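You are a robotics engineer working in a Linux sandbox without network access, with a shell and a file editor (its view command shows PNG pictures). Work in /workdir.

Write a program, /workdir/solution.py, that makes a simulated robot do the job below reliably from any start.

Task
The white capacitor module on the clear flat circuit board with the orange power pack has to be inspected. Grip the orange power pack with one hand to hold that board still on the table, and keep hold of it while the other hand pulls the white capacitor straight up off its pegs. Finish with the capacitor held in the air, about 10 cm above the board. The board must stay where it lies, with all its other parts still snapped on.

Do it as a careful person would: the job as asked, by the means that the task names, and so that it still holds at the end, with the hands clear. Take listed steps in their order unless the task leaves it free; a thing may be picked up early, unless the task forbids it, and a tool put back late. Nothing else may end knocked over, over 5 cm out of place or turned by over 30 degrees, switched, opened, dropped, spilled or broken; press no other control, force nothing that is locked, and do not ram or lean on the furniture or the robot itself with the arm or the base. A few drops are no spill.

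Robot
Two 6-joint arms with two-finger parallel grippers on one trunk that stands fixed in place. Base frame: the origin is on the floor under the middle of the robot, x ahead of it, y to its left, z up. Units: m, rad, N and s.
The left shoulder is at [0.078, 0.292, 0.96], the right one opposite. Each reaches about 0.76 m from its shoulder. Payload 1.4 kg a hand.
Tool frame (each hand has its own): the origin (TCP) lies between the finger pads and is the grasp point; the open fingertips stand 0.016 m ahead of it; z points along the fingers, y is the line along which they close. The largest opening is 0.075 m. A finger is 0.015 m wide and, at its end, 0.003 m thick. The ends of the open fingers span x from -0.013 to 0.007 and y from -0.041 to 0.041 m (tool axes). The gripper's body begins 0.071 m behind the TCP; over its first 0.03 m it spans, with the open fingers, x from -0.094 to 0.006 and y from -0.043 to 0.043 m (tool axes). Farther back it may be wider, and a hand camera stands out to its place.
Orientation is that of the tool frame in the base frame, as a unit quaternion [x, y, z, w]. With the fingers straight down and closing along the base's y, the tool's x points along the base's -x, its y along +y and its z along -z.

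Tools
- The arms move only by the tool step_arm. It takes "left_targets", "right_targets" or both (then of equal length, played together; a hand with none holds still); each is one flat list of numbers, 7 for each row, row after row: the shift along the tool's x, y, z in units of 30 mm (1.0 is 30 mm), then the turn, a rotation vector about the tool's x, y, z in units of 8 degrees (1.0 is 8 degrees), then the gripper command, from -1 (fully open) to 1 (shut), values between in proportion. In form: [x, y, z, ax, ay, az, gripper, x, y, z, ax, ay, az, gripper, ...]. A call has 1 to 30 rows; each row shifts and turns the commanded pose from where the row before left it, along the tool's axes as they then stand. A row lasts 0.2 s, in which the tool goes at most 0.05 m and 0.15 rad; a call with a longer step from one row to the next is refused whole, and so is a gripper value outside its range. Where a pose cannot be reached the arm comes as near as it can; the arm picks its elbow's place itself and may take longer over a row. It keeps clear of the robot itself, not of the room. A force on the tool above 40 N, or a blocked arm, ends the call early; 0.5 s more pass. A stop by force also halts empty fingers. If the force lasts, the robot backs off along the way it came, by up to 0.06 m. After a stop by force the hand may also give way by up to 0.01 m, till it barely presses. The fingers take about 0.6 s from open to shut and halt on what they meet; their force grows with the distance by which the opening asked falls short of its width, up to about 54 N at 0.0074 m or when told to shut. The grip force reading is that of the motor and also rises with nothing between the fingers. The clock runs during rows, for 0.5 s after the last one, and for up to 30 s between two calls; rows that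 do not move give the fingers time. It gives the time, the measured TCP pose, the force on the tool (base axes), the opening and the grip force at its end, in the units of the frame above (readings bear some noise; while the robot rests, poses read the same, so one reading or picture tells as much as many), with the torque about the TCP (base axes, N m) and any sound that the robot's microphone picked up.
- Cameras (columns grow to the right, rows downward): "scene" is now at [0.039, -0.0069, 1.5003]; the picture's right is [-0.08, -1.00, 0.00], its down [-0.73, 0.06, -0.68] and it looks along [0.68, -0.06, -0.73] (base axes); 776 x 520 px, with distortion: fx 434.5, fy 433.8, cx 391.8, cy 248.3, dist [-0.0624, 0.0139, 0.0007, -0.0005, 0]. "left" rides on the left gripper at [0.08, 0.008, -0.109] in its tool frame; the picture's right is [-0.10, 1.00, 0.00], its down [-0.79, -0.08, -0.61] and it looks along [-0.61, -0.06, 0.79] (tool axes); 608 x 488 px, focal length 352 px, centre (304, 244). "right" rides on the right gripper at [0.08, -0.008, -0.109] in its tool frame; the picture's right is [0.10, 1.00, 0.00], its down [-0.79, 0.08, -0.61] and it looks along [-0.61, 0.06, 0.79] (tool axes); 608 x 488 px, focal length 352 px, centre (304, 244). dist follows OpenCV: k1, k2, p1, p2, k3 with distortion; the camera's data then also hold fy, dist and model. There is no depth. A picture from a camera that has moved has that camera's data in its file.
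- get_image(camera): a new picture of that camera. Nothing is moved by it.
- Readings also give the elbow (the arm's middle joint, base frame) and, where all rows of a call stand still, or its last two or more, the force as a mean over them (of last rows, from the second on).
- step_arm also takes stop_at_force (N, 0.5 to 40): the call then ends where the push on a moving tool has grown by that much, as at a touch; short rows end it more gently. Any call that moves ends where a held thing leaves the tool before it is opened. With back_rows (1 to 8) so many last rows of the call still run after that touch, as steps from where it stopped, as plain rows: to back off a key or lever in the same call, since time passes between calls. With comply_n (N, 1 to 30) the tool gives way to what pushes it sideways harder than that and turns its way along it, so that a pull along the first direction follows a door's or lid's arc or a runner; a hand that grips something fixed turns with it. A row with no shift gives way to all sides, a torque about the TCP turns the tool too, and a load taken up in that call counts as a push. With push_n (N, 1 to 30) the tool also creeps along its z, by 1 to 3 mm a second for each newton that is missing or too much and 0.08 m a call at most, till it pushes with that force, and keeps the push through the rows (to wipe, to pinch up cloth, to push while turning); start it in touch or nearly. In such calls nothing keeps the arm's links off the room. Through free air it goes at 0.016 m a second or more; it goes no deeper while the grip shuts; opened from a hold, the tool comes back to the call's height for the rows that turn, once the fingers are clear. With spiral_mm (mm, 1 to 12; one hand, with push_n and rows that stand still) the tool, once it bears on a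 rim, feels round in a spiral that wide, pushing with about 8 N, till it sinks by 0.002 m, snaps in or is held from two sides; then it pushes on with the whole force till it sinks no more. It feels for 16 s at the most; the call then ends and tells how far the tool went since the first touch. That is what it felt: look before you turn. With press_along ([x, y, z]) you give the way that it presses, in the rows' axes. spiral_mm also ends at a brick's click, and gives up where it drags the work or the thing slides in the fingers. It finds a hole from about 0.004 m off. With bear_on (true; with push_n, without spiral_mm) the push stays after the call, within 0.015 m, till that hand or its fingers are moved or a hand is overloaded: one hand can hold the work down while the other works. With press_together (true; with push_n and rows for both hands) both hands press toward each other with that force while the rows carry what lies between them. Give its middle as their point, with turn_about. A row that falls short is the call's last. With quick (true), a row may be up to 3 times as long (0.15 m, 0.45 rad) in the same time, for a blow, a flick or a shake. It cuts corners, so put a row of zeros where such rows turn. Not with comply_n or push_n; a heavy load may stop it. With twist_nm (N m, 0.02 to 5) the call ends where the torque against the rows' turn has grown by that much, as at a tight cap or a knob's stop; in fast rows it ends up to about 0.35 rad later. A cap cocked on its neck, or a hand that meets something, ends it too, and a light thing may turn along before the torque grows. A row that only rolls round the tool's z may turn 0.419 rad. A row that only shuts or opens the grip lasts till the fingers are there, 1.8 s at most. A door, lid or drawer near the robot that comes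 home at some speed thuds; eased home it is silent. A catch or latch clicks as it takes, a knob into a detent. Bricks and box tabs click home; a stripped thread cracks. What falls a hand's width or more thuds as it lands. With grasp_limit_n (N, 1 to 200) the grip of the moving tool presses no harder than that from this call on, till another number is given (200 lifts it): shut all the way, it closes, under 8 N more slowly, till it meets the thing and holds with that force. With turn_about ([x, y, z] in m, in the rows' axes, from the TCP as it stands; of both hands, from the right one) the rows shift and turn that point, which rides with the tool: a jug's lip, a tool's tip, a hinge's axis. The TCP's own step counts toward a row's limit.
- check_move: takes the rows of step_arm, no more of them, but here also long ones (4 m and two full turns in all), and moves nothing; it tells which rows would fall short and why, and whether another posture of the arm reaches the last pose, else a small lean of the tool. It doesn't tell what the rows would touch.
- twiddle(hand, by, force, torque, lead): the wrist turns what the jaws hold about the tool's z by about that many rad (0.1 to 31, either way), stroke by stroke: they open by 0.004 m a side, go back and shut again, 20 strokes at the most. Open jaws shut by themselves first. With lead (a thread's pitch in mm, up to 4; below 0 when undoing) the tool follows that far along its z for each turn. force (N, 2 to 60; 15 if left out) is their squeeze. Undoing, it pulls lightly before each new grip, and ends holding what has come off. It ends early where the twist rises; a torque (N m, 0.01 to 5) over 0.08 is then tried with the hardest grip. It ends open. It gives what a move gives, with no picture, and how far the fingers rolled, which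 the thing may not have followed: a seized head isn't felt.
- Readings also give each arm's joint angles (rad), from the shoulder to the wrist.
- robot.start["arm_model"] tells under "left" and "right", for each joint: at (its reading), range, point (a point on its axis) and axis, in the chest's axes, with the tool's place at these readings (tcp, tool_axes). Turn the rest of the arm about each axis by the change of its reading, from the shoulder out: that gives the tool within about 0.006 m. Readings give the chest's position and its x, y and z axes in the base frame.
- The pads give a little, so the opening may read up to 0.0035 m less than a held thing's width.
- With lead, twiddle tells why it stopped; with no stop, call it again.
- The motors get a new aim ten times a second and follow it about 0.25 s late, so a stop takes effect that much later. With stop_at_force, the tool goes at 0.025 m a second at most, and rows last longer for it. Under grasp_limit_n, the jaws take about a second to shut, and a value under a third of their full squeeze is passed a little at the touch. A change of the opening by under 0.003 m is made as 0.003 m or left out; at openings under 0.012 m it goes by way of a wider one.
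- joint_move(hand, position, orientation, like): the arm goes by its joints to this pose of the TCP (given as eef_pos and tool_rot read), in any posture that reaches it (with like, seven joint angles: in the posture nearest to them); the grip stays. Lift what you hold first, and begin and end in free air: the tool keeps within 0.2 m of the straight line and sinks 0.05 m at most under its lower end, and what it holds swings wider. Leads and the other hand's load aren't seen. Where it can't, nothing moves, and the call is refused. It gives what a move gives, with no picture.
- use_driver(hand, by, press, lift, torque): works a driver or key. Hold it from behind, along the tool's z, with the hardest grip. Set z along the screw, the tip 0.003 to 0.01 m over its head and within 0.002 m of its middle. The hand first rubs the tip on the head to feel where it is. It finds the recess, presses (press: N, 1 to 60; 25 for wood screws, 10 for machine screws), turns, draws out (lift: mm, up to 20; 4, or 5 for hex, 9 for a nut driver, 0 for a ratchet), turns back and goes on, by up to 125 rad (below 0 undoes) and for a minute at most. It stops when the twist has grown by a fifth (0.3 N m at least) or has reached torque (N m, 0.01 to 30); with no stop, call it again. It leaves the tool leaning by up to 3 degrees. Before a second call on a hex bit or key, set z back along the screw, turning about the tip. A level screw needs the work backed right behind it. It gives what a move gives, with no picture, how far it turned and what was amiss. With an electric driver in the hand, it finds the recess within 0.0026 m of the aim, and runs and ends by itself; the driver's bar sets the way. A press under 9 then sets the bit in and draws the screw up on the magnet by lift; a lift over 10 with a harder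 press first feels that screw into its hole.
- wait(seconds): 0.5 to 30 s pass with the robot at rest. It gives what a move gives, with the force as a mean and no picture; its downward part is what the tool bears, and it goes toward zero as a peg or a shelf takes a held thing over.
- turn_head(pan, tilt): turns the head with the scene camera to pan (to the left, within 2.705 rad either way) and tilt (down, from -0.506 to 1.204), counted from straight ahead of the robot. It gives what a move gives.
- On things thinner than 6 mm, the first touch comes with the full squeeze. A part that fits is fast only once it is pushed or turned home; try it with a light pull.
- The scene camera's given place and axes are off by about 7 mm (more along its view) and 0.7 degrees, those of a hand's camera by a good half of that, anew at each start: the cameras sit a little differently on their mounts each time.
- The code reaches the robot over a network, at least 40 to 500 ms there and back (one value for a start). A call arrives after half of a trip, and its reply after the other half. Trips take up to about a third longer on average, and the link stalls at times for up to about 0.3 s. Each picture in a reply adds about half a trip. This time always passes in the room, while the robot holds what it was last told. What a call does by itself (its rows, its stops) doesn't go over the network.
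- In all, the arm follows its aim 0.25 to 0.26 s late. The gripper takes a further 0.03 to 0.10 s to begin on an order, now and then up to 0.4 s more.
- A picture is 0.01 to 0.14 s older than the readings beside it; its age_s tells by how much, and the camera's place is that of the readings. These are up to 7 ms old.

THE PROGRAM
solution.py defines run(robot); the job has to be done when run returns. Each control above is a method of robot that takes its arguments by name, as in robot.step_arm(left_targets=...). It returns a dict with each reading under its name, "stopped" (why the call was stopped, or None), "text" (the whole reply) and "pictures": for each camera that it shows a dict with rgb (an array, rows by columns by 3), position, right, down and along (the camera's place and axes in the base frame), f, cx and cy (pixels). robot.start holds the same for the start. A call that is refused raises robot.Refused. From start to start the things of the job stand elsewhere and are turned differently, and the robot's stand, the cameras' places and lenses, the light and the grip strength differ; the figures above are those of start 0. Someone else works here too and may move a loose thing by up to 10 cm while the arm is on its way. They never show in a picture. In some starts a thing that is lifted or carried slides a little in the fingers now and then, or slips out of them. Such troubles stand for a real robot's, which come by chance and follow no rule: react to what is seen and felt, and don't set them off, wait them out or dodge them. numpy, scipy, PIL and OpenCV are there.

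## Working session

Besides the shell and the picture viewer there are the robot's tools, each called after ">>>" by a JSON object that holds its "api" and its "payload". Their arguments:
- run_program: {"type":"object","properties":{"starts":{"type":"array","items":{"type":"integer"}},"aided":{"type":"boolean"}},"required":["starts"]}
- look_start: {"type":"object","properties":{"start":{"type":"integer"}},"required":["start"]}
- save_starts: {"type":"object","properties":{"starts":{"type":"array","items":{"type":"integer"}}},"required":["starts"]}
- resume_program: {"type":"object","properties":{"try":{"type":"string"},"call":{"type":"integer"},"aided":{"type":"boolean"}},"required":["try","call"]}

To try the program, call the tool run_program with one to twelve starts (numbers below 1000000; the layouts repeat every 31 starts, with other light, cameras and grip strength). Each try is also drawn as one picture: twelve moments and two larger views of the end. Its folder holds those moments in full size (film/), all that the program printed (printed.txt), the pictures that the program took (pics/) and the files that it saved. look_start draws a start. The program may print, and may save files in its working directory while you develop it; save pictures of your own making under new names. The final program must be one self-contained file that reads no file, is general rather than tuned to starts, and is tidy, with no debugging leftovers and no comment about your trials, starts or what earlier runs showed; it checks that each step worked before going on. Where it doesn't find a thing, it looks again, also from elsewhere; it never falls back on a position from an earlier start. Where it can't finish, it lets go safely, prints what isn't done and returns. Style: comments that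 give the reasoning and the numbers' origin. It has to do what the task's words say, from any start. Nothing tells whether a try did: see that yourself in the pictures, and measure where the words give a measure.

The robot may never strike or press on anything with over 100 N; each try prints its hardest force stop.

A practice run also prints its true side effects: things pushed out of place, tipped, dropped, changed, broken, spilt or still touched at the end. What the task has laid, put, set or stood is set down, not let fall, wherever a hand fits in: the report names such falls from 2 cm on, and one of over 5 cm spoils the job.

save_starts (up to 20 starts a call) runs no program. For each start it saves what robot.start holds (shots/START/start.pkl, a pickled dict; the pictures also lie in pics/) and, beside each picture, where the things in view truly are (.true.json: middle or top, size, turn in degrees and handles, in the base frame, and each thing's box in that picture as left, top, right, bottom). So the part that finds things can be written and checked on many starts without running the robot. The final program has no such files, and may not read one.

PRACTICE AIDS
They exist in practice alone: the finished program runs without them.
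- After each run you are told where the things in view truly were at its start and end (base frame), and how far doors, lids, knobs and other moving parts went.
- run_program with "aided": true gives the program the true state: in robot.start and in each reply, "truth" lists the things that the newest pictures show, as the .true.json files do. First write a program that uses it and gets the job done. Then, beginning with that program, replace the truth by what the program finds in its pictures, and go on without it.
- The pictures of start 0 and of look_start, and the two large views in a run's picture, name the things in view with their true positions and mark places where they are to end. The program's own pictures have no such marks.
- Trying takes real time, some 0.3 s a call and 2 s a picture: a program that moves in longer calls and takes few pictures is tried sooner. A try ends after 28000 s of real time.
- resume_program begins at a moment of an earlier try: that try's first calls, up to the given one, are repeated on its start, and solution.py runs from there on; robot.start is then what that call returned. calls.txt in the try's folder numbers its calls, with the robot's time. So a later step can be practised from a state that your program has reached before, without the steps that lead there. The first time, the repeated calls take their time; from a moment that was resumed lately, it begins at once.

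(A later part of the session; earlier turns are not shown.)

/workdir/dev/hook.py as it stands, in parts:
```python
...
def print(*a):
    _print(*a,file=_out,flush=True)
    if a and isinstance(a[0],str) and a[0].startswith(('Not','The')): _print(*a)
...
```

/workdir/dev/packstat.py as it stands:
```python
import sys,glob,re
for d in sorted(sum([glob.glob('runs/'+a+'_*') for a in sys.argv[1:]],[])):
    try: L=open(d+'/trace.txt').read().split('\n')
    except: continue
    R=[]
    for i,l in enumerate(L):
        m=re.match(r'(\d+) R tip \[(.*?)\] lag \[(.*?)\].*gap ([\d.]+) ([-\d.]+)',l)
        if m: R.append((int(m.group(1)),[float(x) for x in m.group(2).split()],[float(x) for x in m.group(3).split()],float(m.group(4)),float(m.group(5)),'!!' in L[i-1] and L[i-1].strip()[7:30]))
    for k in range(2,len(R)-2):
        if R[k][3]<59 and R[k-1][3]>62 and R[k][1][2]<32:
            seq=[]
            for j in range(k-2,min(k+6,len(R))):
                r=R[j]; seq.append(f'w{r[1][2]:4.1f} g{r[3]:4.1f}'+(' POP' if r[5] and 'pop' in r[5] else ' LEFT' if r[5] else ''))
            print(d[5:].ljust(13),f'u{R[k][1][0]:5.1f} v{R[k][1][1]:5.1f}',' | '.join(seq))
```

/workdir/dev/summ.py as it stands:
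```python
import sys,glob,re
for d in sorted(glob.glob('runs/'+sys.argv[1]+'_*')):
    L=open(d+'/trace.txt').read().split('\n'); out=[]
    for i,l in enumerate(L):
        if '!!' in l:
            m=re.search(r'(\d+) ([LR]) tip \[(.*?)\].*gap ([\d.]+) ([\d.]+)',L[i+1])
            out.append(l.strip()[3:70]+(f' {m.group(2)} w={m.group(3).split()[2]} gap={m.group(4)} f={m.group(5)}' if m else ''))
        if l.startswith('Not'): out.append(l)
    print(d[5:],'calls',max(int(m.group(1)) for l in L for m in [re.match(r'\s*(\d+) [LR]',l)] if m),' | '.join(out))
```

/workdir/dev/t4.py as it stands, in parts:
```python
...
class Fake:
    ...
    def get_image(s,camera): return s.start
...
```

```bash
cd /workdir && python dev/packstat.py 055; python dev/summ.py 055; cut -c1-190 runs/055_start135/trace.txt | grep -E "^[0-9]+ R|!!|R look|\?\?" | head -50
```

```text
055_start125  u-76.4 v-87.5 w16.0 g64.0 | w16.3 g64.0 | w17.3 g49.2 | w17.0 g49.2 | w16.8 g49.2 | w17.7 g57.2 | w15.0 g57.2 | w39.4 g57.2
055_start129  u-74.4 v-87.3 w15.0 g64.0 | w15.0 g64.0 | w17.6 g49.4 | w16.8 g49.4 | w16.9 g49.1 | w16.1 g57.2 | w16.9 g57.0 | w34.3 g57.0
055_start130  u-73.7 v-86.8 w15.1 g64.1 | w15.0 g64.1 | w16.9 g52.9 | w15.9 g52.9 | w15.9 g52.9 | w14.3 g60.8 | w12.2 g60.8 | w34.4 g60.8
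055_start131  u-74.7 v-88.8 w14.8 g64.0 | w16.2 g64.0 | w17.1 g49.5 | w16.5 g49.5 | w16.4 g49.5 | w21.0 g57.3 | w27.4 g57.3 | w56.3 g57.3
055_start132  u-74.3 v-87.4 w14.8 g63.9 | w14.8 g63.9 | w16.9 g53.2 | w16.3 g53.2 | w16.3 g52.9 | w16.0 g60.9 | w13.1 g60.9 | w39.5 g60.9
055_start133  u-75.8 v-87.3 w17.7 g64.0 | w18.0 g64.0 | w17.7 g48.9 | w17.3 g48.9 | w17.2 g48.9 | w17.4 g57.0 | w16.5 g57.0 | w39.5 g57.0
055_start134  u-75.6 v-86.5 w15.5 g64.0 | w15.7 g64.0 | w15.5 g53.6 | w14.3 g53.6 | w14.2 g53.2 | w14.5 g61.2 | w15.4 g61.2 | w35.8 g61.2
055_start135  u-76.6 v-87.8 w18.1 g64.0 | w18.4 g64.0 | w20.0 g47.9 | w21.7 g55.9 | w20.5 g55.9 | w45.6 g55.9 | w89.7 g55.9 | w96.3 g55.9
055_start135  u-75.6 v-87.5 w14.1 g63.8 | w13.8 g63.8 | w15.2 g53.6 | w14.7 g53.6 | w14.7 g53.6 | w13.0 g61.6 | w12.4 g61.6 | w31.1 g61.6
055_start136  u-74.1 v-88.6 w15.7 g63.8 | w16.7 g63.8 | w17.1 g49.4 | w16.7 g49.4 | w16.7 g49.4 | w17.8 g57.4 | w20.0 g57.4 | w40.9 g57.4
055_start137  u-76.1 v-86.9 w15.3 g64.0 | w15.6 g64.0 | w15.4 g53.5 | w14.8 g53.4 | w14.9 g53.4 | w13.7 g61.4 | w14.1 g61.5 | w36.8 g61.4
055_start138  u-76.3 v-88.0 w14.6 g64.0 | w14.5 g64.0 | w14.4 g53.8 | w13.6 g53.8 | w13.5 g53.8 | w13.1 g61.6 | w13.9 g61.8 | w34.7 g61.8
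055_start139  u-77.3 v-87.9 w15.5 g64.1 | w15.8 g64.1 | w15.6 g53.3 | w15.1 g53.3 | w15.1 g53.3 | w16.8 g61.2 | w17.9 g61.2 | w40.7 g61.2
055_start125 calls 66 50 ['heard: pop'] L w=10.6 gap=21.1 f=55.4
055_start129 calls 79 63 ['heard: pop'] L w=12.6 gap=21.3 f=47.5
055_start130 calls 66 52 ['heard: pop'] L w=30. gap=21.2 f=52.9
055_start131 calls 73 53 ['heard: pop'] L w=10.7 gap=21.1 f=48.5
055_start132 calls 82 58 ['heard: pop'] L w=5.1 gap=21.9 f=4.6
055_start133 calls 66 40 ['heard: pop'] L w=5.2 gap=22.4 f=1.6
055_start134 calls 71 57 ['heard: pop'] L w=27. gap=21.3 f=52.3
055_start135 calls 105 87 ['heard: pop'] L w=3.9 gap=21.3 f=54.6
055_start136 calls 80 54 ['heard: pop'] L w=6.2 gap=22.4 f=1.9
055_start137 calls 71 57 ['heard: pop'] L w=25.9 gap=21.1 f=57.5
055_start138 calls 68 40 ['heard: pop'] L w=4.7 gap=22.4 f=1.0
055_start139 calls 76 58 ['heard: pop'] L w=27.9 gap=21.1 f=48.7
3 R tip [-124.9 -209.2  120.7] lag [-4.7 -1.1  0.7] rot [ 0.5  0.4 -0.3] F [-8.7 -3.8 -2.5] gap 75.0 0.1  t 7.7
7 R tip [-103.8 -251.3  140.3] lag [-3.1 -2.5  0.3] rot [-0.2  0.3 -0.2] F [-8.  -1.6 -3. ] gap 75.0 0.0  t 11.4
10 R tip [-89.7 -86.5 105.7] lag [0.1 0.5 4.2] rot [ 0.3 -0.2  0.1] F [-3.3 -3.8 -0.5] gap 75.0 0.0  t 15.5
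   11 R look True [(42, 0.89)] cal [  79.8   -5.8 -108.2] tip [-85.6 -79.9  95.6] o [541.1  95.9 797.5] yaw 20.6 sag [-0.7 -1.7 -0. ]
14 R tip [-76.3 -87.6  60.1] lag [-1.  -0.9  5.1] rot [-0.3  0.1 -0.3] F [-2.8 -2.1  0.7] gap 75.0 0.0  t 20.7
   15 R look True [(33, 0.72)] cal [  79.8   -5.8 -108.2] tip [-76.8 -86.6  59.8] o [542.9  94.8 797.3] yaw 20.4 sag [-0.9 -1.6 -0. ]
17 R tip [-74.5 -85.3  60.1] lag [1.  0.9 4.8] rot [-0.2 -0.4  0.1] F [-2.3 -0.7 -0.1] gap 64.0 0.1  t 24.1
19 R tip [-75.7 -86.4  34.3] lag [0.1 1.2 7.1] rot [-0.  -0.2  0. ] F [-4.4 -2.   0.5] gap 64.0 0.0  t 27.1
   20 R look True [(25, 0.54), (25, 0.54), (25, 0.54), (22, 0.48)] cal [  79.8   -5.8 -108.2] tip [-75.2 -86.2  33.9] o [543.   94.9 797.3] yaw 20.5 sag [-1.  -1.7 -0. ]
22 R tip [-74.7 -87.1  18.1] lag [1.2 1.5 8.4] rot [ 0.2 -0.2 -0.2] F [-1.8 -0.5  1.2] gap 64.0 0.2  t 32.3
24 R tip [-76.7 -87.9  18.4] lag [-0.3  0.1  2.3] rot [-0.1  0.3 -0.3] F [-4.5 -3.7 -0.2] gap 64.0 0.1  t 34.8
26 R tip [-76.6 -87.8  20. ] lag [-0.2  0.2  3.9] rot [ 0.   0.5 -0. ] F [-4.1 -2.4 -0.6] gap 47.9 13.6  t 39.4
28 R tip [-76.8 -87.7  21.7] lag [-0.4  0.3  3.7] rot [-0.1  0.5 -0.1] F [-2.8 -1.9 -0.2] gap 55.9 0.1  t 41.7
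30 R tip [-78.9 -86.3  20.5] lag [-2.   0.3 -4.9] rot [-0.2  0.7  0.1] F [10.7  7.8  0.5] gap 55.9 0.0  t 43.8
32 R tip [-80.1 -87.6  45.6] lag [-2.6 -1.3 -9.8] rot [-0.3  1.1  0.1] F [-0.2 -0.2 -1.8] gap 55.9 0.2  t 46.8
34 R tip [-95.9 -89.4  89.7] lag [  0.2  -1.7 -10.3] rot [-0.3  1.4  0. ] F [-0.9 -1.4 -3.4] gap 55.9 0.0  t 49.5
36 R tip [-89.7 -87.2  96.3] lag [ 0.5 -0.  -5.1] rot [ 0.2  0.8 -0.1] F [ 2.4  1.5 -0.1] gap 55.9 0.1  t 52.0
   37 R look True [(37, 0.79)] cal [  79.8   -5.8 -108.2] tip [-88.1 -89.1  96. ] o [540.7  96.4 797.3] yaw 20.8 sag [-0.9 -1.5 -0. ]
40 R tip [-76.7 -87.9  58.1] lag [-1.3 -1.5  3.1] rot [ 0.  -0.1 -0.2] F [-5.4 -3.5 -1.2] gap 55.9 0.1  t 57.4
   41 R look True [(33, 0.72)] cal [  79.8   -5.8 -108.2] tip [-77.8 -85.7  57.6] o [543.3  94.7 797.6] yaw 20.5 sag [-0.9 -1.6 -0. ]
43 R tip [-77.9 -85.7  57.8] lag [-1.1 -1.4  3.1] rot [ 0.  -0.2  0.1] F [-4.4 -2.8 -0.4] gap 63.8 0.0  t 61.0
45 R tip [-73.6 -84.6  37.4] lag [-0.8  1.3  8.5] rot [ 0.1 -0.7  0.1] F [-0.7  0.9  1.3] gap 63.8 0.0  t 64.0
   46 R look True [(27, 0.59)] cal [  79.8   -5.8 -108.2] tip [-72.7 -84.5  37.3] o [542.8  94.4 797.3] yaw 20.5 sag [-1.  -1.6 -0. ]
48 R tip [-74.2 -86.4  14.1] lag [0.1 2.3 7.1] rot [-0.1 -0.2 -0. ] F [1.  1.5 1.6] gap 63.8 0.0  t 68.1
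50 R tip [-76.5 -87.1  13.8] lag [-1.6  0.9  1.7] rot [-0.2  0.4 -0.1] F [-6.7 -5.3 -1.3] gap 63.8 0.1  t 70.3
52 R tip [-75.6 -87.5  15.2] lag [-0.6  0.9  3.1] rot [-0.1  0.5 -0.2] F [0.4 0.9 2.3] gap 53.6 13.3  t 74.5
54 R tip [-75.6 -87.4  14.7] lag [-0.6  1.  15.5] rot [-0.1  0.5 -0.2] F [2.6 2.1 5.6] gap 53.6 13.4  t 77.6
56 R tip [-75.5 -87.4  14.7] lag [-0.6  1.  15.5] rot [-0.2  0.4 -0.2] F [2.3 2.6 5.2] gap 53.6 13.3  t 80.0
   !! 87 ['heard: pop']
98 R tip [-76.4 -88.4  13. ] lag [-1.  -0.2  0.5] rot [-0.3  0.6 -0.2] F [-5.3 -2.9 -0.5] gap 61.6 0.0  t 134.7
100 R tip [-76.1 -87.9  12.4] lag [ 1.1  0.7 -1.1] rot [-0.2  0.4 -0.1] F [4.4 3.5 0.1] gap 61.6 0.0  t 136.7
102 R tip [-81.5 -88.7  31.1] lag [ -3.3  -1.7 -12.4] rot [-0.5  1.9 -0.3] F [-0.9 -1.3 -2.3] gap 61.6 0.2  t 139.6
104 R tip [-95.6 -91.2  93.3] lag [ 1.7 -1.9 -6.7] rot [-0.2  0.4 -0.2] F [10.   6.7  1.3] gap 61.6 0.0  t 142.8
```

```bash
cd /workdir && cp dev/sol.py solution.py && cp dev/sol.py dev/sol_v4.py && sed -n '/    def lag(self)/,/    def calibrate(self):/p' solution.py | head -95; sed -n '/    def faults/,$p' solution.py
```

```text
    def lag(self):
        """How far the hand stands above its command."""
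        return self.pose()[0][2] - self.command[0][2]

    def relax(self, step=0.002, rest=0):
        """Take out all but 2 mm of the lag, since moving jaws shake the joints loose."""
        self.shift(self.lag() - np.clip(self.lag(), -0.002, 0.002), step=step, rest=rest)

    def bear(self, depth, floor=np.inf):
        """Command the fingertips `depth` below where they are, or below `floor` if that is lower.

        Friction takes up the first 7 mm; each millimetre beyond presses with a third of a newton.
        """
        self.shift(self.lag() + min(floor - self.tip()[2], 0) - depth, step=0.002)

    def rise(self, height, step):
        """Go straight up after having come down.

        Each joint trails its command by its own friction, and the slackest would set off first and
        pull the hand sideways. So the command first goes as far above the hand as it was below.
        """
        (p, R), (commanded, axes) = self.pose(), self.command
        return (self.move((2 * p - commanded, R @ axes.T @ R), step=0.004)
                and self.shift(height, step=step))

    def settle(self, tip, tolerance, step=0.01, tries=6):
        """Bring the fingertips within `tolerance` of a place on the board.

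        Friction holds the joints short of their command, so the command is moved on by what is
        still missing; by less of it in later tries, since a joint that breaks loose overshoots.
        """
        p, R = self.goal(tip)
        for gain in [1, 1] + [0.7] * (tries - 2):
            if self.is_at(tip, tolerance):
                return True
            at, axes = self.pose()
            missing, twist = p - at, turn(gain * turn_vector(R @ axes.T))
            near = np.linalg.norm(missing) < 0.008
            moved = self.move((self.command[0] + gain * missing, twist @ self.command[1]),
                              step=0.002 if near else step, rest=1)
            # Friction and sag account for a lag of about 0.01 m; twice that is an obstacle.
            if not moved or np.linalg.norm(self.command[0] - self.pose()[0]) > 0.022:
                return False
        return self.is_at(tip, tolerance)

    def open(self, gap):
        if self.grip == 1 or abs(self.gap() - gap) > 0.003:     # the least change that is made
            self.grip = 1 - 2 * gap / WIDEST
            self.move(self.command, rest=2)

    def release(self):
        """Open by 4 mm a side, and stop bearing down in the same row.

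        Any sooner, and the shut fingers would ride up sloping walls; later, the hand would sink.
        """
        self.grip = 1 - 2 * min(self.gap() + 0.008, WIDEST) / WIDEST
        self.relax(step=0.02, rest=3)

    def squeeze(self, *forces):
        """Shut with each force in turn. Weak fingers centre the soft arm without shoving."""
        for force in forces:
            rest, self.grip = (3 if self.grip == 1 else 8), 1.0
            self.move(self.command, rest=rest, grasp_limit_n=force)

    def calibrate(self):
    def faults(self):
        """What else has gone wrong by the end, as far as it can be seen or heard."""
        if self.link.unsnapped > 1:
            yield "another part was heard coming off its snaps, too"
        if self.puller.look(BARE_BOARD, LATER_TILT):
            shift = np.linalg.norm((self.puller.origin - self.held_at)[:2])
            if shift > 0.01:                    # looks from different poses differ by half of that
                yield f"the board has shifted by {shift * 1000:.0f} mm"

    def let_go(self):
        """Leave everything lying and both hands clear of the board."""
        if self.puller.view:
            self.release_capacitor()
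        if self.holder.view:
            self.back_off(self.holder)


def run(robot):
    job = Job(robot)
    try:
        job.find_board()
        job.calibrate()
        job.hold_pack()
        job.take_capacitor()
        faults = list(job.faults())
    except GiveUp as reason:
        print(f"Not done: the capacitor is not held up for inspection, because {reason}.")
        try:
            job.let_go()
        except GiveUp as trouble:
            print(f"The hands could not be taken clear: {trouble}.")
    else:
        for fault in faults:
            print(f"Not done: {fault}.")
        print("The capacitor is held 10 cm above the board.")
```

>>> {"api": "run_program", "payload": {"starts": [140,141,142,143,144,145,146,147,148,149,150,151]}}

```text
start 140: the program ran to its end; ended at 62 s after 71 calls; force stops 0; side effects: none; picture: runs/056_start140/film.png
truly, at the start (base frame, m): power pack middle [0.508, -0.066, 0.816], turned 20.0 degrees; capacitor module middle [0.506, 0.142, 0.81], turned 20.0 degrees; tapped resistor middle [0.509, 0.054, 0.81], turned 20.0 degrees; upper medium link middle [0.552, 0.099, 0.817], turned 20.0 degrees; short link middle [0.556, 0.13, 0.81], turned 20.0 degrees; short link middle [0.523, 0.014, 0.817], turned 20.0 degrees; short link middle [0.548, 0.068, 0.81], turned 20.0 degrees; jack plug middle [0.491, -0.05, 0.835], turned 20.0 degrees; circuit board middle [0.54, 0.05, 0.804], turned 20.0 degrees; lower medium link middle [0.528, 0.001, 0.81], turned 20.0 degrees; lead middle [0.488, -0.085, 0.843]; short link middle [0.524, -0.03, 0.81], turned 20.0 degrees; tapped resistor middle [0.588, 0.082, 0.81], turned 20.0 degrees; short link middle [0.602, 0.043, 0.817], turned 20.0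 degrees; tapped resistor middle [0.59, -0.006, 0.81], turned 20.0 degrees; short link middle [0.595, -0.019, 0.817], turned 20.0 degrees
truly, at the end (base frame, m): power pack middle [0.509, -0.066, 0.816], turned 20.0 degrees; capacitor module middle [0.507, 0.141, 0.912], turned 20.0 degrees; lead middle [0.488, -0.085, 0.843]; jack plug middle [0.491, -0.05, 0.835], turned 20.0 degrees; main switch middle [0.555, -0.079, 0.824], slid to 0.0 (shut 0.0, open 0.006); short link middle [0.525, -0.03, 0.81], turned 20.0 degrees; slide switch module middle [0.557, -0.078, 0.817], turned 20.0 degrees; upper medium link middle [0.553, 0.099, 0.817], turned 20.0 degrees; lower medium link middle [0.529, 0.001, 0.81], turned 20.0 degrees; short link middle [0.524, 0.014, 0.817], turned 20.0 degrees; short link middle [0.556, 0.13, 0.81], turned 20.0 degrees; short link middle [0.549, 0.068, 0.81], turned 20.0 degrees; tapped resistor middle [0.509, 0.054, 0.81], turned 20.0 degrees; short link middle [0.596, -0.019, 0.817], turned 20.0 degrees; tapped resistor middle [0.588, 0.082, 0.81], turned 20.0 degrees; circuit board middle [0.541, 0.05, 0.804], turned 20.0 degrees
truly, parts that move: main switch slides from 0 (shut) to 6 (open) mm: 0 at the start, 0 to 0 on the way, 0 at the end
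The capacitor is held 10 cm above the board.

start 141: the program ran to its end; ended at 78 s after 71 calls; force stops 0; side effects: none; picture: runs/056_start141/film.png
truly, at the start (base frame, m): power pack middle [0.508, -0.066, 0.816], turned 20.0 degrees; capacitor module middle [0.506, 0.142, 0.81], turned 20.0 degrees; tapped resistor middle [0.509, 0.054, 0.81], turned 20.0 degrees; short link middle [0.556, 0.13, 0.81], turned 20.0 degrees; upper medium link middle [0.552, 0.099, 0.817], turned 20.0 degrees; short link middle [0.548, 0.068, 0.81], turned 20.0 degrees; circuit board middle [0.54, 0.05, 0.804], turned 20.0 degrees; short link middle [0.523, 0.014, 0.817], turned 20.0 degrees; tapped resistor middle [0.588, 0.082, 0.81], turned 20.0 degrees; lower medium link middle [0.528, 0.001, 0.81], turned 20.0 degrees; jack plug middle [0.491, -0.05, 0.835], turned 20.0 degrees; short link middle [0.524, -0.03, 0.81], turned 20.0 degrees; short link middle [0.602, 0.043, 0.817], turned 20.0 degrees; lead middle [0.488, -0.085, 0.843]; tapped resistor middle [0.59, -0.006, 0.81], turned 20.0 degrees; short link middle [0.595, -0.019, 0.817], turned 20.0 degrees
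truly, at the end (base frame, m): power pack middle [0.508, -0.065, 0.816], turned 20.0 degrees; capacitor module middle [0.509, 0.142, 0.914], turned 20.0 degrees; lead middle [0.488, -0.084, 0.843]; jack plug middle [0.491, -0.049, 0.835], turned 20.0 degrees; main switch middle [0.554, -0.078, 0.824], slid to -0.0 (shut 0.0, open 0.006); short link middle [0.525, -0.029, 0.81], turned 20.0 degrees; slide switch module middle [0.557, -0.077, 0.817], turned 20.0 degrees; upper medium link middle [0.552, 0.1, 0.817], turned 20.0 degrees; short link middle [0.556, 0.131, 0.81], turned 20.0 degrees; lower medium link middle [0.528, 0.002, 0.81], turned 20.0 degrees; short link middle [0.524, 0.015, 0.817], turned 20.0 degrees; short link middle [0.549, 0.069, 0.81], turned 20.0 degrees; tapped resistor middle [0.509, 0.055, 0.81], turned 20.0 degrees; tapped resistor middle [0.588, 0.083, 0.81], turned 20.0 degrees; circuit board middle [0.54, 0.051, 0.804], turned 20.0 degrees; short link middle [0.595, -0.018, 0.817], turned 20.0 degrees
truly, parts that move: main switch slides from 0 (shut) to 6 (open) mm: 0 at the start, 0 to 0 on the way, -0 at the end
The capacitor is held 10 cm above the board.

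start 142: the program ran to its end; ended at 104 s after 94 calls; force stops 0; side effects: none; picture: runs/056_start142/film.png
truly, at the start (base frame, m): power pack middle [0.508, -0.066, 0.816], turned 20.0 degrees; capacitor module middle [0.506, 0.142, 0.81], turned 20.0 degrees; tapped resistor middle [0.509, 0.054, 0.81], turned 20.0 degrees; upper medium link middle [0.552, 0.099, 0.817], turned 20.0 degrees; short link middle [0.556, 0.13, 0.81], turned 20.0 degrees; short link middle [0.523, 0.014, 0.817], turned 20.0 degrees; short link middle [0.548, 0.068, 0.81], turned 20.0 degrees; jack plug middle [0.491, -0.05, 0.835], turned 20.0 degrees; circuit board middle [0.54, 0.05, 0.804], turned 20.0 degrees; lower medium link middle [0.528, 0.001, 0.81], turned 20.0 degrees; lead middle [0.488, -0.085, 0.843]; short link middle [0.524, -0.03, 0.81], turned 20.0 degrees; tapped resistor middle [0.588, 0.082, 0.81], turned 20.0 degrees; short link middle [0.602, 0.043, 0.817], turned 20.0 degrees; tapped resistor middle [0.59, -0.006, 0.81], turned 20.0 degrees; main switch middle [0.554, -0.079, 0.824], slid to 0.0 (shut 0.0, open 0.006)
truly, at the end (base frame, m): power pack middle [0.509, -0.066, 0.816], turned 20.0 degrees; capacitor module middle [0.508, 0.143, 0.912], turned 20.0 degrees; lead middle [0.489, -0.085, 0.843]; jack plug middle [0.491, -0.05, 0.835], turned 20.0 degrees; main switch middle [0.555, -0.079, 0.824], slid to 0.0 (shut 0.0, open 0.006); short link middle [0.525, -0.03, 0.81], turned 20.0 degrees; slide switch module middle [0.558, -0.078, 0.817], turned 20.0 degrees; upper medium link middle [0.553, 0.099, 0.817], turned 20.0 degrees; short link middle [0.556, 0.13, 0.81], turned 20.0 degrees; lower medium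 link middle [0.529, 0.001, 0.81], turned 20.0 degrees; short link middle [0.524, 0.014, 0.817], turned 20.0 degrees; short link middle [0.549, 0.068, 0.81], turned 20.0 degrees; tapped resistor middle [0.51, 0.053, 0.81], turned 20.0 degrees; tapped resistor middle [0.589, 0.082, 0.81], turned 20.0 degrees; short link middle [0.596, -0.019, 0.817], turned 20.0 degrees; circuit board middle [0.541, 0.05, 0.804], turned 20.0 degrees
truly, parts that move: main switch slides from 0 (shut) to 6 (open) mm: 0 at the start, 0 to 0 on the way, 0 at the end
The capacitor is held 10 cm above the board.

start 143: the program ran to its end; ended at 84 s after 96 calls; force stops 0; side effects: none; picture: runs/056_start143/film.png
truly, at the start (base frame, m): power pack middle [0.508, -0.016, 0.816], turned 20.0 degrees; capacitor module middle [0.506, 0.192, 0.81], turned 20.0 degrees; lead middle [0.488, -0.035, 0.843]; jack plug middle [0.491, 0.0, 0.835], turned 20.0 degrees; tapped resistor middle [0.509, 0.104, 0.81], turned 20.0 degrees; main switch middle [0.554, -0.029, 0.824], slid to 0.0 (shut 0.0, open 0.006); short link middle [0.524, 0.02, 0.81], turned 20.0 degrees; slide switch module middle [0.557, -0.028, 0.817], turned 20.0 degrees; short link middle [0.556, 0.18, 0.81], turned 20.0 degrees; upper medium link middle [0.552, 0.149, 0.817], turned 20.0 degrees; short link middle [0.548, 0.118, 0.81], turned 20.0 degrees; short link middle [0.523, 0.064, 0.817], turned 20.0 degrees; lower medium link middle [0.528, 0.051, 0.81], turned 20.0 degrees; circuit board middle [0.54, 0.1, 0.804], turned 20.0 degrees; tapped resistor middle [0.588, 0.132, 0.81], turned 20.0 degrees; short link middle [0.595, 0.031, 0.817], turned 20.0 degrees
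truly, at the end (base frame, m): power pack middle [0.509, -0.016, 0.816], turned 20.0 degrees; capacitor module middle [0.507, 0.192, 0.911], turned 20.0 degrees; lead middle [0.488, -0.035, 0.843]; jack plug middle [0.491, 0.0, 0.835], turned 20.0 degrees; short link middle [0.525, 0.02, 0.81], turned 20.0 degrees; main switch middle [0.555, -0.029, 0.824], slid to 0.0 (shut 0.0, open 0.006); slide switch module middle [0.558, -0.028, 0.817], turned 20.0 degrees; upper medium link middle [0.552, 0.149, 0.817], turned 20.0 degrees; short link middle [0.556, 0.18, 0.81], turned 20.0 degrees; lower medium link middle [0.529, 0.051, 0.81], turned 20.0 degrees; short link middle [0.524, 0.064, 0.817], turned 20.0 degrees; short link middle [0.549, 0.118, 0.81], turned 20.0 degrees; tapped resistor middle [0.509, 0.104, 0.81], turned 20.0 degrees; tapped resistor middle [0.588, 0.133, 0.81], turned 20.0 degrees; circuit board middle [0.54, 0.1, 0.804], turned 20.0 degrees; short link middle [0.596, 0.031, 0.817], turned 20.0 degrees
truly, parts that move: main switch slides from 0 (shut) to 6 (open) mm: 0 at the start, 0 to 0 on the way, 0 at the end
The capacitor is held 10 cm above the board.

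start 144: the program ran to its end; ended at 126 s after 105 calls; force stops 0; side effects: none; picture: runs/056_start144/film.png
truly, at the start (base frame, m): power pack middle [0.558, -0.016, 0.816], turned 20.0 degrees; capacitor module middle [0.556, 0.192, 0.81], turned 20.0 degrees; lead middle [0.538, -0.035, 0.843]; jack plug middle [0.541, 0.0, 0.835], turned 20.0 degrees; tapped resistor middle [0.559, 0.104, 0.81], turned 20.0 degrees; upper medium link middle [0.602, 0.149, 0.817], turned 20.0 degrees; short link middle [0.606, 0.18, 0.81], turned 20.0 degrees; short link middle [0.573, 0.064, 0.817], turned 20.0 degrees; short link middle [0.598, 0.118, 0.81], turned 20.0 degrees; circuit board middle [0.59, 0.1, 0.804], turned 20.0 degrees; lower medium link middle [0.578, 0.051, 0.81], turned 20.0 degrees; short link middle [0.574, 0.02, 0.81], turned 20.0 degrees; tapped resistor middle [0.638, 0.132, 0.81], turned 20.0 degrees; main switch middle [0.604, -0.029, 0.824], slid to 0.0 (shut 0.0, open 0.006); slide switch module middle [0.607, -0.028, 0.817], turned 20.0 degrees; short link middle [0.652, 0.093, 0.817], turned 20.0 degrees
truly, at the end (base frame, m): power pack middle [0.562, -0.013, 0.816], turned 20.0 degrees; capacitor module middle [0.562, 0.192, 0.913], turned 20.0 degrees; lead middle [0.541, -0.031, 0.843]; jack plug middle [0.544, 0.004, 0.835], turned 20.0 degrees; main switch middle [0.607, -0.025, 0.824], slid to 0.0 (shut 0.0, open 0.006); short link middle [0.578, 0.024, 0.81], turned 20.0 degrees; slide switch module middle [0.61, -0.024, 0.817], turned 20.0 degrees; upper medium link middle [0.605, 0.153, 0.817], turned 20.0 degrees; lower medium link middle [0.581, 0.055, 0.81], turned 20.0 degrees;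 short link middle [0.608, 0.184, 0.81], turned 20.0 degrees; short link middle [0.576, 0.068, 0.817], turned 20.0 degrees; short link middle [0.601, 0.122, 0.81], turned 20.0 degrees; tapped resistor middle [0.562, 0.107, 0.81], turned 20.0 degrees; short link middle [0.648, 0.035, 0.817], turned 20.0 degrees; tapped resistor middle [0.641, 0.136, 0.81], turned 20.0 degrees; circuit board middle [0.593, 0.104, 0.804], turned 20.0 degrees
truly, parts that move: main switch slides from 0 (shut) to 6 (open) mm: 0 at the start, 0 to 0 on the way, 0 at the end
The capacitor is held 10 cm above the board.

start 145: the program ran to its end; ended at 74 s after 71 calls; force stops 0; side effects: none; picture: runs/056_start145/film.png
truly, at the start (base frame, m): power pack middle [0.558, -0.066, 0.816], turned 20.0 degrees; capacitor module middle [0.556, 0.142, 0.81], turned 20.0 degrees; tapped resistor middle [0.559, 0.054, 0.81], turned 20.0 degrees; jack plug middle [0.541, -0.05, 0.835], turned 20.0 degrees; short link middle [0.573, 0.014, 0.817], turned 20.0 degrees; upper medium link middle [0.602, 0.099, 0.817], turned 20.0 degrees; short link middle [0.606, 0.13, 0.81], turned 20.0 degrees; short link middle [0.598, 0.068, 0.81], turned 20.0 degrees; circuit board middle [0.59, 0.05, 0.804], turned 20.0 degrees; lower medium link middle [0.578, 0.001, 0.81], turned 20.0 degrees; lead middle [0.538, -0.085, 0.843]; short link middle [0.574, -0.03, 0.81], turned 20.0 degrees; tapped resistor middle [0.638, 0.082, 0.81], turned 20.0 degrees; short link middle [0.652, 0.043, 0.817], turned 20.0 degrees; tapped resistor middle [0.64, -0.006, 0.81], turned 20.0 degrees; slide switch module middle [0.607, -0.078, 0.817], turned 20.0 degrees
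truly, at the end (base frame, m): power pack middle [0.56, -0.065, 0.816], turned 20.0 degrees; capacitor module middle [0.558, 0.144, 0.91], turned 20.0 degrees; lead middle [0.539, -0.084, 0.843]; jack plug middle [0.542, -0.049, 0.835], turned 20.0 degrees; short link middle [0.576, -0.029, 0.81], turned 20.0 degrees; main switch middle [0.605, -0.078, 0.824], slid to 0.0 (shut 0.0, open 0.006); slide switch module middle [0.608, -0.077, 0.817], turned 20.0 degrees; upper medium link middle [0.603, 0.1, 0.817], turned 20.0 degrees; short link middle [0.606, 0.131, 0.81], turned 20.0 degrees; lower medium link middle [0.579, 0.002, 0.81], turned 20.0 degrees; short link middle [0.574, 0.015, 0.817], turned 20.0 degrees; short link middle [0.599, 0.069, 0.81], turned 20.0 degrees; tapped resistor middle [0.56, 0.054, 0.81], turned 20.0 degrees; tapped resistor middle [0.639, 0.083, 0.81], turned 20.0 degrees; circuit board middle [0.591, 0.051, 0.804], turned 20.0 degrees; short link middle [0.646, -0.018, 0.817], turned 20.0 degrees
truly, parts that move: main switch slides from 0 (shut) to 6 (open) mm: 0 at the start, 0 to 0 on the way, 0 at the end
The capacitor is held 10 cm above the board.

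start 146: the program ran to its end; ended at 74 s after 85 calls; force stops 0; side effects: capacitor does not stay where it was left; picture: runs/056_start146/film.png
truly, at the start (base frame, m): power pack middle [0.558, -0.066, 0.816], turned 20.0 degrees; capacitor module middle [0.556, 0.142, 0.81], turned 20.0 degrees; tapped resistor middle [0.559, 0.054, 0.81], turned 20.0 degrees; lead middle [0.538, -0.085, 0.843]; jack plug middle [0.541, -0.05, 0.835], turned 20.0 degrees; short link middle [0.573, 0.014, 0.817], turned 20.0 degrees; upper medium link middle [0.602, 0.099, 0.817], turned 20.0 degrees; short link middle [0.606, 0.13, 0.81], turned 20.0 degrees; short link middle [0.598, 0.068, 0.81], turned 20.0 degrees; circuit board middle [0.59, 0.05, 0.804], turned 20.0 degrees; lower medium link middle [0.578, 0.001, 0.81], turned 20.0 degrees; short link middle [0.574, -0.03, 0.81], turned 20.0 degrees; tapped resistor middle [0.638, 0.082, 0.81], turned 20.0 degrees; main switch middle [0.604, -0.079, 0.824], slid to 0.0 (shut 0.0, open 0.006); short link middle [0.652, 0.043, 0.817], turned 20.0 degrees; slide switch module middle [0.607, -0.078, 0.817], turned 20.0 degrees
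truly, at the end (base frame, m): power pack middle [0.561, -0.066, 0.816], turned 20.0 degrees; capacitor module middle [0.56, 0.14, 0.913], turned 20.0 degrees; lead middle [0.54, -0.085, 0.843]; jack plug middle [0.543, -0.05, 0.835], turned 20.0 degrees; main switch middle [0.607, -0.079, 0.824], slid to 0.0 (shut 0.0, open 0.006); short link middle [0.577, -0.03, 0.81], turned 20.0 degrees; slide switch module middle [0.609, -0.078, 0.817], turned 20.0 degrees; upper medium link middle [0.604, 0.099, 0.817], turned 20.0 degrees; lower medium link middle [0.58, 0.001, 0.81], turned 20.0 degrees; short link middle [0.576, 0.014, 0.817], turned 20.0 degrees; short link middle [0.608, 0.13, 0.81], turned 20.0 degrees; short link middle [0.601, 0.068, 0.81], turned 20.0 degrees; tapped resistor middle [0.561, 0.053, 0.81], turned 20.0 degrees; short link middle [0.648, -0.019, 0.817], turned 20.0 degrees; tapped resistor middle [0.64, 0.082, 0.81], turned 20.0 degrees; circuit board middle [0.592, 0.05, 0.804], turned 20.0 degrees
truly, parts that move: main switch slides from 0 (shut) to 6 (open) mm: 0 at the start, 0 to 0 on the way, 0 at the end
The capacitor is held 10 cm above the board.

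start 147: the program ran to its end; ended at 109 s after 129 calls; force stops 0; side effects: none; picture: runs/056_start147/film.png
truly, at the start (base frame, m): power pack middle [0.508, -0.066, 0.816], turned 20.0 degrees; capacitor module middle [0.506, 0.142, 0.81], turned 20.0 degrees; tapped resistor middle [0.509, 0.054, 0.81], turned 20.0 degrees; jack plug middle [0.491, -0.05, 0.835], turned 20.0 degrees; short link middle [0.523, 0.014, 0.817], turned 20.0 degrees; upper medium link middle [0.552, 0.099, 0.817], turned 20.0 degrees; short link middle [0.548, 0.068, 0.81], turned 20.0 degrees; short link middle [0.556, 0.13, 0.81], turned 20.0 degrees; circuit board middle [0.54, 0.05, 0.804], turned 20.0 degrees; lead middle [0.488, -0.085, 0.843]; lower medium link middle [0.528, 0.001, 0.81], turned 20.0 degrees; short link middle [0.524, -0.03, 0.81], turned 20.0 degrees; tapped resistor middle [0.588, 0.082, 0.81], turned 20.0 degrees; short link middle [0.602, 0.043, 0.817], turned 20.0 degrees; main switch middle [0.554, -0.079, 0.824], slid to 0.0 (shut 0.0, open 0.006); tapped resistor middle [0.59, -0.006, 0.81], turned 20.0 degrees
truly, at the end (base frame, m): power pack middle [0.51, -0.067, 0.816], turned 20.0 degrees; capacitor module middle [0.507, 0.141, 0.912], turned 20.0 degrees; lead middle [0.489, -0.086, 0.843]; jack plug middle [0.492, -0.051, 0.835], turned 20.0 degrees; main switch middle [0.555, -0.08, 0.824], slid to 0.0 (shut 0.0, open 0.006); short link middle [0.526, -0.031, 0.81], turned 20.0 degrees; slide switch module middle [0.558, -0.079, 0.817], turned 20.0 degrees; upper medium link middle [0.552, 0.098, 0.817], turned 20.0 degrees; short link middle [0.556, 0.129, 0.81], turned 20.0 degrees; lower medium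 link middle [0.529, 0.0, 0.81], turned 20.0 degrees; short link middle [0.524, 0.013, 0.817], turned 20.0 degrees; short link middle [0.549, 0.067, 0.81], turned 20.0 degrees; tapped resistor middle [0.51, 0.053, 0.81], turned 20.0 degrees; tapped resistor middle [0.588, 0.082, 0.81], turned 20.0 degrees; circuit board middle [0.541, 0.049, 0.804], turned 20.0 degrees; short link middle [0.596, -0.02, 0.817], turned 20.0 degrees
truly, parts that move: main switch slides from 0 (shut) to 6 (open) mm: 0 at the start, 0 to 0 on the way, 0 at the end
The capacitor is held 10 cm above the board.

start 148: the program ran to its end; ended at 78 s after 71 calls; force stops 0; side effects: none; picture: runs/056_start148/film.png
truly, at the start (base frame, m): power pack middle [0.508, -0.066, 0.816], turned 20.0 degrees; capacitor module middle [0.506, 0.142, 0.81], turned 20.0 degrees; tapped resistor middle [0.509, 0.054, 0.81], turned 20.0 degrees; short link middle [0.556, 0.13, 0.81], turned 20.0 degrees; upper medium link middle [0.552, 0.099, 0.817], turned 20.0 degrees; short link middle [0.548, 0.068, 0.81], turned 20.0 degrees; circuit board middle [0.54, 0.05, 0.804], turned 20.0 degrees; short link middle [0.523, 0.014, 0.817], turned 20.0 degrees; lower medium link middle [0.528, 0.001, 0.81], turned 20.0 degrees; tapped resistor middle [0.588, 0.082, 0.81], turned 20.0 degrees; jack plug middle [0.491, -0.05, 0.835], turned 20.0 degrees; short link middle [0.524, -0.03, 0.81], turned 20.0 degrees; short link middle [0.602, 0.043, 0.817], turned 20.0 degrees; lead middle [0.488, -0.085, 0.843]; tapped resistor middle [0.59, -0.006, 0.81], turned 20.0 degrees; short link middle [0.595, -0.019, 0.817], turned 20.0 degrees
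truly, at the end (base frame, m): power pack middle [0.509, -0.066, 0.816], turned 20.0 degrees; capacitor module middle [0.507, 0.141, 0.912], turned 20.0 degrees; lead middle [0.489, -0.085, 0.843]; jack plug middle [0.492, -0.05, 0.835], turned 20.0 degrees; main switch middle [0.555, -0.079, 0.824], slid to 0.0 (shut 0.0, open 0.006); short link middle [0.525, -0.03, 0.81], turned 20.0 degrees; slide switch module middle [0.558, -0.078, 0.817], turned 20.0 degrees; upper medium link middle [0.553, 0.099, 0.817], turned 20.0 degrees; short link middle [0.556, 0.13, 0.81], turned 20.0 degrees; lower medium link middle [0.529, 0.001, 0.81], turned 20.0 degrees; short link middle [0.524, 0.014, 0.817], turned 20.0 degrees; short link middle [0.549, 0.068, 0.81], turned 20.0 degrees; tapped resistor middle [0.51, 0.054, 0.81], turned 20.0 degrees; short link middle [0.596, -0.019, 0.817], turned 20.0 degrees; tapped resistor middle [0.589, 0.082, 0.81], turned 20.0 degrees; circuit board middle [0.541, 0.05, 0.804], turned 20.0 degrees
truly, parts that move: main switch slides from 0 (shut) to 6 (open) mm: 0 at the start, 0 to 0 on the way, 0 at the end
The capacitor is held 10 cm above the board.

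start 149: the program ran to its end; ended at 78 s after 68 calls; force stops 0; side effects: none; picture: runs/056_start149/film.png
truly, at the start (base frame, m): power pack middle [0.508, -0.116, 0.816], turned 20.0 degrees; capacitor module middle [0.506, 0.092, 0.81], turned 20.0 degrees; lead middle [0.488, -0.135, 0.843]; jack plug middle [0.491, -0.1, 0.835], turned 20.0 degrees; short link middle [0.524, -0.08, 0.81], turned 20.0 degrees; main switch middle [0.554, -0.129, 0.824], slid to 0.0 (shut 0.0, open 0.006); short link middle [0.523, -0.036, 0.817], turned 20.0 degrees; lower medium link middle [0.528, -0.049, 0.81], turned 20.0 degrees; slide switch module middle [0.557, -0.128, 0.817], turned 20.0 degrees; tapped resistor middle [0.509, 0.004, 0.81], turned 20.0 degrees; circuit board middle [0.54, 0.0, 0.804], turned 20.0 degrees; short link middle [0.595, -0.069, 0.817], turned 20.0 degrees; short link middle [0.548, 0.018, 0.81], turned 20.0 degrees; tapped resistor middle [0.59, -0.056, 0.81], turned 20.0 degrees; upper medium link middle [0.552, 0.049, 0.817], turned 20.0 degrees; short link middle [0.556, 0.08, 0.81], turned 20.0 degrees
truly, at the end (base frame, m): power pack middle [0.51, -0.116, 0.816], turned 20.0 degrees; capacitor module middle [0.508, 0.091, 0.912], turned 21.0 degrees; lead middle [0.49, -0.135, 0.843]; jack plug middle [0.492, -0.1, 0.835], turned 20.0 degrees; main switch middle [0.556, -0.129, 0.824], slid to 0.0 (shut 0.0, open 0.006); short link middle [0.526, -0.08, 0.81], turned 20.0 degrees; slide switch module middle [0.559, -0.128, 0.817], turned 20.0 degrees; upper medium link middle [0.553, 0.049, 0.817], turned 20.0 degrees; short link middle [0.557, 0.08, 0.81], turned 20.0 degrees; short link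 middle [0.525, -0.036, 0.817], turned 20.0 degrees; lower medium link middle [0.53, -0.049, 0.81], turned 20.0 degrees; short link middle [0.55, 0.018, 0.81], turned 20.0 degrees; tapped resistor middle [0.51, 0.004, 0.81], turned 20.0 degrees; tapped resistor middle [0.589, 0.033, 0.81], turned 20.0 degrees; circuit board middle [0.541, 0.0, 0.804], turned 20.0 degrees; short link middle [0.597, -0.069, 0.817], turned 20.0 degrees
truly, parts that move: main switch slides from 0 (shut) to 6 (open) mm: 0 at the start, 0 to 0 on the way, 0 at the end
The capacitor is held 10 cm above the board.

start 150: the program ran to its end; ended at 67 s after 71 calls; force stops 0; side effects: none; picture: runs/056_start150/film.png
truly, at the start (base frame, m): power pack middle [0.558, -0.066, 0.816], turned 20.0 degrees; capacitor module middle [0.556, 0.142, 0.81], turned 20.0 degrees; lead middle [0.538, -0.085, 0.843]; jack plug middle [0.541, -0.05, 0.835], turned 20.0 degrees; tapped resistor middle [0.559, 0.054, 0.81], turned 20.0 degrees; upper medium link middle [0.602, 0.099, 0.817], turned 20.0 degrees; short link middle [0.606, 0.13, 0.81], turned 20.0 degrees; short link middle [0.573, 0.014, 0.817], turned 20.0 degrees; short link middle [0.598, 0.068, 0.81], turned 20.0 degrees; circuit board middle [0.59, 0.05, 0.804], turned 20.0 degrees; lower medium link middle [0.578, 0.001, 0.81], turned 20.0 degrees; short link middle [0.574, -0.03, 0.81], turned 20.0 degrees; main switch middle [0.604, -0.079, 0.824], slid to 0.0 (shut 0.0, open 0.006); tapped resistor middle [0.638, 0.082, 0.81], turned 20.0 degrees; slide switch module middle [0.607, -0.078, 0.817], turned 20.0 degrees; short link middle [0.652, 0.043, 0.817], turned 20.0 degrees
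truly, at the end (base frame, m): power pack middle [0.56, -0.063, 0.816], turned 20.0 degrees; capacitor module middle [0.557, 0.145, 0.911], turned 21.0 degrees; lead middle [0.539, -0.082, 0.843]; jack plug middle [0.542, -0.046, 0.835], turned 20.0 degrees; main switch middle [0.605, -0.076, 0.824], slid to 0.0 (shut 0.0, open 0.006); short link middle [0.576, -0.027, 0.81], turned 20.0 degrees; slide switch module middle [0.608, -0.075, 0.817], turned 20.0 degrees; upper medium link middle [0.604, 0.102, 0.817], turned 20.0 degrees; short link middle [0.607, 0.133, 0.81], turned 20.0 degrees; lower medium link middle [0.58, 0.004, 0.81], turned 20.0 degrees; short link middle [0.575, 0.018, 0.817], turned 20.0 degrees; short link middle [0.6, 0.071, 0.81], turned 20.0 degrees; tapped resistor middle [0.561, 0.057, 0.81], turned 20.0 degrees; short link middle [0.647, -0.016, 0.817], turned 20.0 degrees; tapped resistor middle [0.64, 0.086, 0.81], turned 20.0 degrees; circuit board middle [0.592, 0.053, 0.804], turned 20.0 degrees
truly, parts that move: main switch slides from 0 (shut) to 6 (open) mm: 0 at the start, 0 to 0 on the way, 0 at the end
The capacitor is held 10 cm above the board.

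start 151: the program ran to its end; ended at 63 s after 70 calls; force stops 0; side effects: none; picture: runs/056_start151/film.png
truly, at the start (base frame, m): power pack middle [0.508, -0.016, 0.816], turned 20.0 degrees; capacitor module middle [0.506, 0.192, 0.81], turned 20.0 degrees; tapped resistor middle [0.509, 0.104, 0.81], turned 20.0 degrees; jack plug middle [0.491, 0.0, 0.835], turned 20.0 degrees; short link middle [0.523, 0.064, 0.817], turned 20.0 degrees; upper medium link middle [0.552, 0.149, 0.817], turned 20.0 degrees; short link middle [0.556, 0.18, 0.81], turned 20.0 degrees; short link middle [0.548, 0.118, 0.81], turned 20.0 degrees; circuit board middle [0.54, 0.1, 0.804], turned 20.0 degrees; lead middle [0.488, -0.035, 0.843]; lower medium link middle [0.528, 0.051, 0.81], turned 20.0 degrees; short link middle [0.524, 0.02, 0.81], turned 20.0 degrees; tapped resistor middle [0.588, 0.132, 0.81], turned 20.0 degrees; short link middle [0.602, 0.093, 0.817], turned 20.0 degrees; main switch middle [0.554, -0.029, 0.824], slid to 0.0 (shut 0.0, open 0.006); tapped resistor middle [0.59, 0.044, 0.81], turned 20.0 degrees
truly, at the end (base frame, m): power pack middle [0.509, -0.015, 0.816], turned 20.0 degrees; capacitor module middle [0.507, 0.192, 0.911], turned 20.0 degrees; lead middle [0.488, -0.034, 0.843]; jack plug middle [0.491, 0.002, 0.835], turned 20.0 degrees; main switch middle [0.554, -0.028, 0.824], slid to -0.0 (shut 0.0, open 0.006); short link middle [0.525, 0.021, 0.81], turned 20.0 degrees; slide switch module middle [0.557, -0.027, 0.817], turned 20.0 degrees; upper medium link middle [0.553, 0.15, 0.817], turned 20.0 degrees; short link middle [0.556, 0.182, 0.81], turned 20.0 degrees; lower medium link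 middle [0.528, 0.052, 0.81], turned 20.0 degrees; short link middle [0.524, 0.066, 0.817], turned 20.0 degrees; short link middle [0.549, 0.119, 0.81], turned 20.0 degrees; tapped resistor middle [0.509, 0.105, 0.81], turned 20.0 degrees; short link middle [0.595, 0.032, 0.817], turned 20.0 degrees; tapped resistor middle [0.588, 0.134, 0.81], turned 20.0 degrees; circuit board middle [0.541, 0.101, 0.804], turned 20.0 degrees
truly, parts that move: main switch slides from 0 (shut) to 6 (open) mm: 0 at the start, 0 to 0 on the way, -0 at the end
The capacitor is held 10 cm above the board.
```

```bash
cd /workdir && ls runs/056_start146/pics | grep png | tr '\n' ' '; ls runs/056_start146/film | tr '\n' ' '; echo; tail -32 runs/056_start146/calls.txt | tr '\n' ';'
python - <<'E'
import cv2,glob,numpy as np
fs=sorted(glob.glob('/workdir/runs/056_start146/pics/*_left.png'))[-4:]
ims=[cv2.resize(cv2.imread(f)[130:400,130:480],None,fx=1.7,fy=1.7) for f in fs]
cv2.imwrite('/workdir/dev/v146.png',np.vstack([np.hstack(ims[:2]),np.hstack(ims[2:])])); print(fs)
E
```

```text
000_left.png 000_right.png 000_scene.png 001_scene.png 005_right.png 006_left.png 009_right.png 012_right.png 013_left.png 017_right.png 023_right.png 049_left.png 052_left.png 058_left.png 078_left.png 085_left.png 086_left.png 097_left.png 00_0s.png 01_0s.png 02_13s.png 03_20s.png 04_26s.png 05_31s.png 06_44s.png 07_50s.png 08_56s.png 09_61s.png 10_72s.png 11_74s.png 
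54 49.1 s check_move;55 50.5 s step_arm;56 50.6 s check_move;57 51.8 s step_arm;58 51.8 s check_move;59 54.2 s step_arm;60 54.3 s check_move;61 55.7 s step_arm;62 55.8 s check_move;63 57.1 s step_arm;64 57.2 s check_move;65 59.2 s step_arm;66 59.3 s check_move;67 61.2 s step_arm;68 61.3 s get_image;69 61.7 s check_move;70 64.1 s step_arm;71 64.2 s check_move;72 65.1 s step_arm;73 65.2 s check_move;74 66.2 s step_arm;75 66.2 s get_image;76 66.6 s get_image;77 66.9 s check_move;78 68.3 s step_arm;79 68.4 s check_move;80 69.4 s step_arm;81 69.4 s check_move;82 71.4 s step_arm;83 71.6 s check_move;84 73.4 s step_arm;85 73.5 s get_image;['/workdir/runs/056_start146/pics/078_left.png', '/workdir/runs/056_start146/pics/085_left.png', '/workdir/runs/056_start146/pics/086_left.png', '/workdir/runs/056_start146/pics/097_left.png']
```

View /workdir/dev/v146.png

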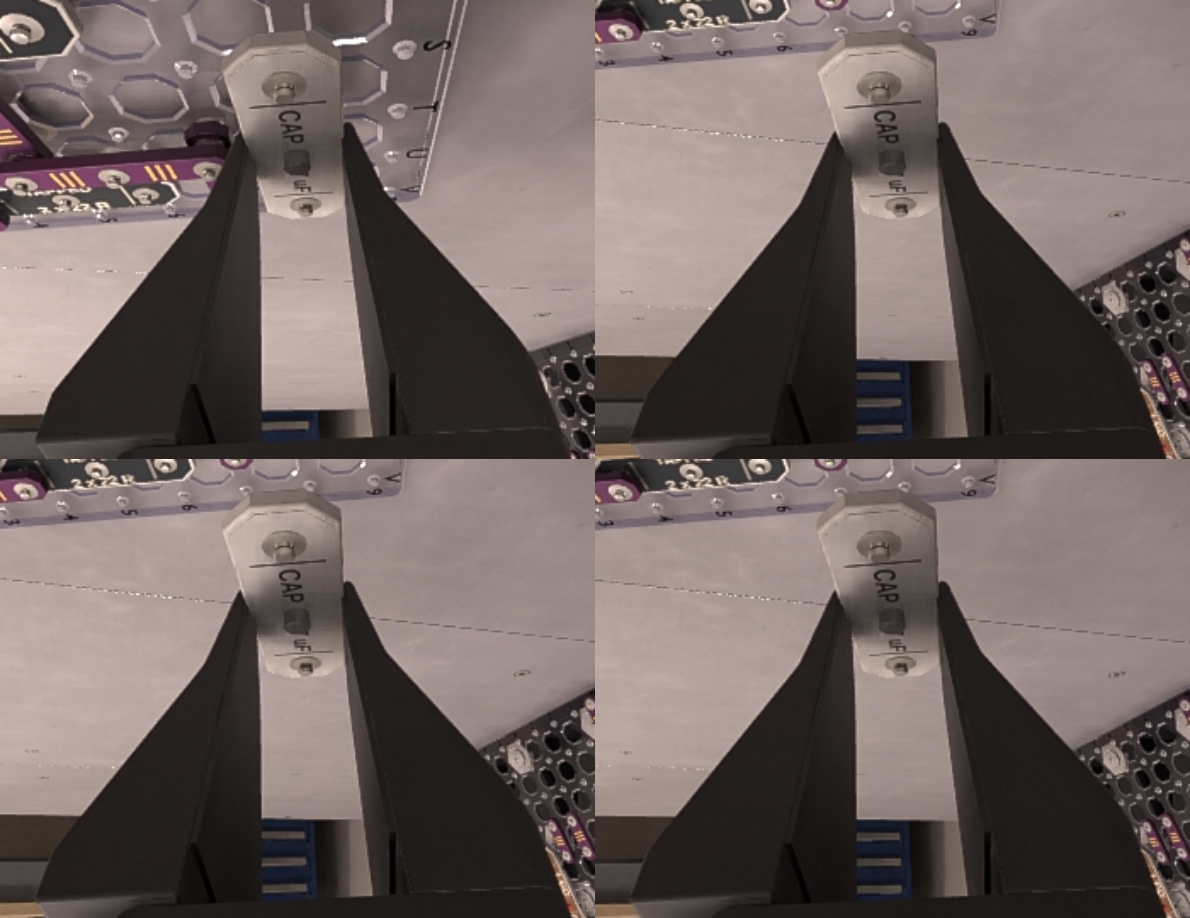

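```bash
cd /workdir && cat > solution.py <<'E'
import numpy as np
def run(robot):
    for k in range(14):
        r=robot.get_image(camera='left') if k in (0,1,2,3,4,5,8,13) else {}
        T=[(t['centre'],t['yaw'],t['tilt']) for t in r.get('truth',[]) if t['name'].startswith('capac')]
        r=robot.wait(seconds=0.5 if k<6 else 3)
        print(r['clock'],T,r['left_eef_pos'],r['left_finger_gap'],r['left_gripper_force'],[l for l in r['text'].split('\n') if l.startswith(('heard','stop'))])
E
```

```text
(no output)
```

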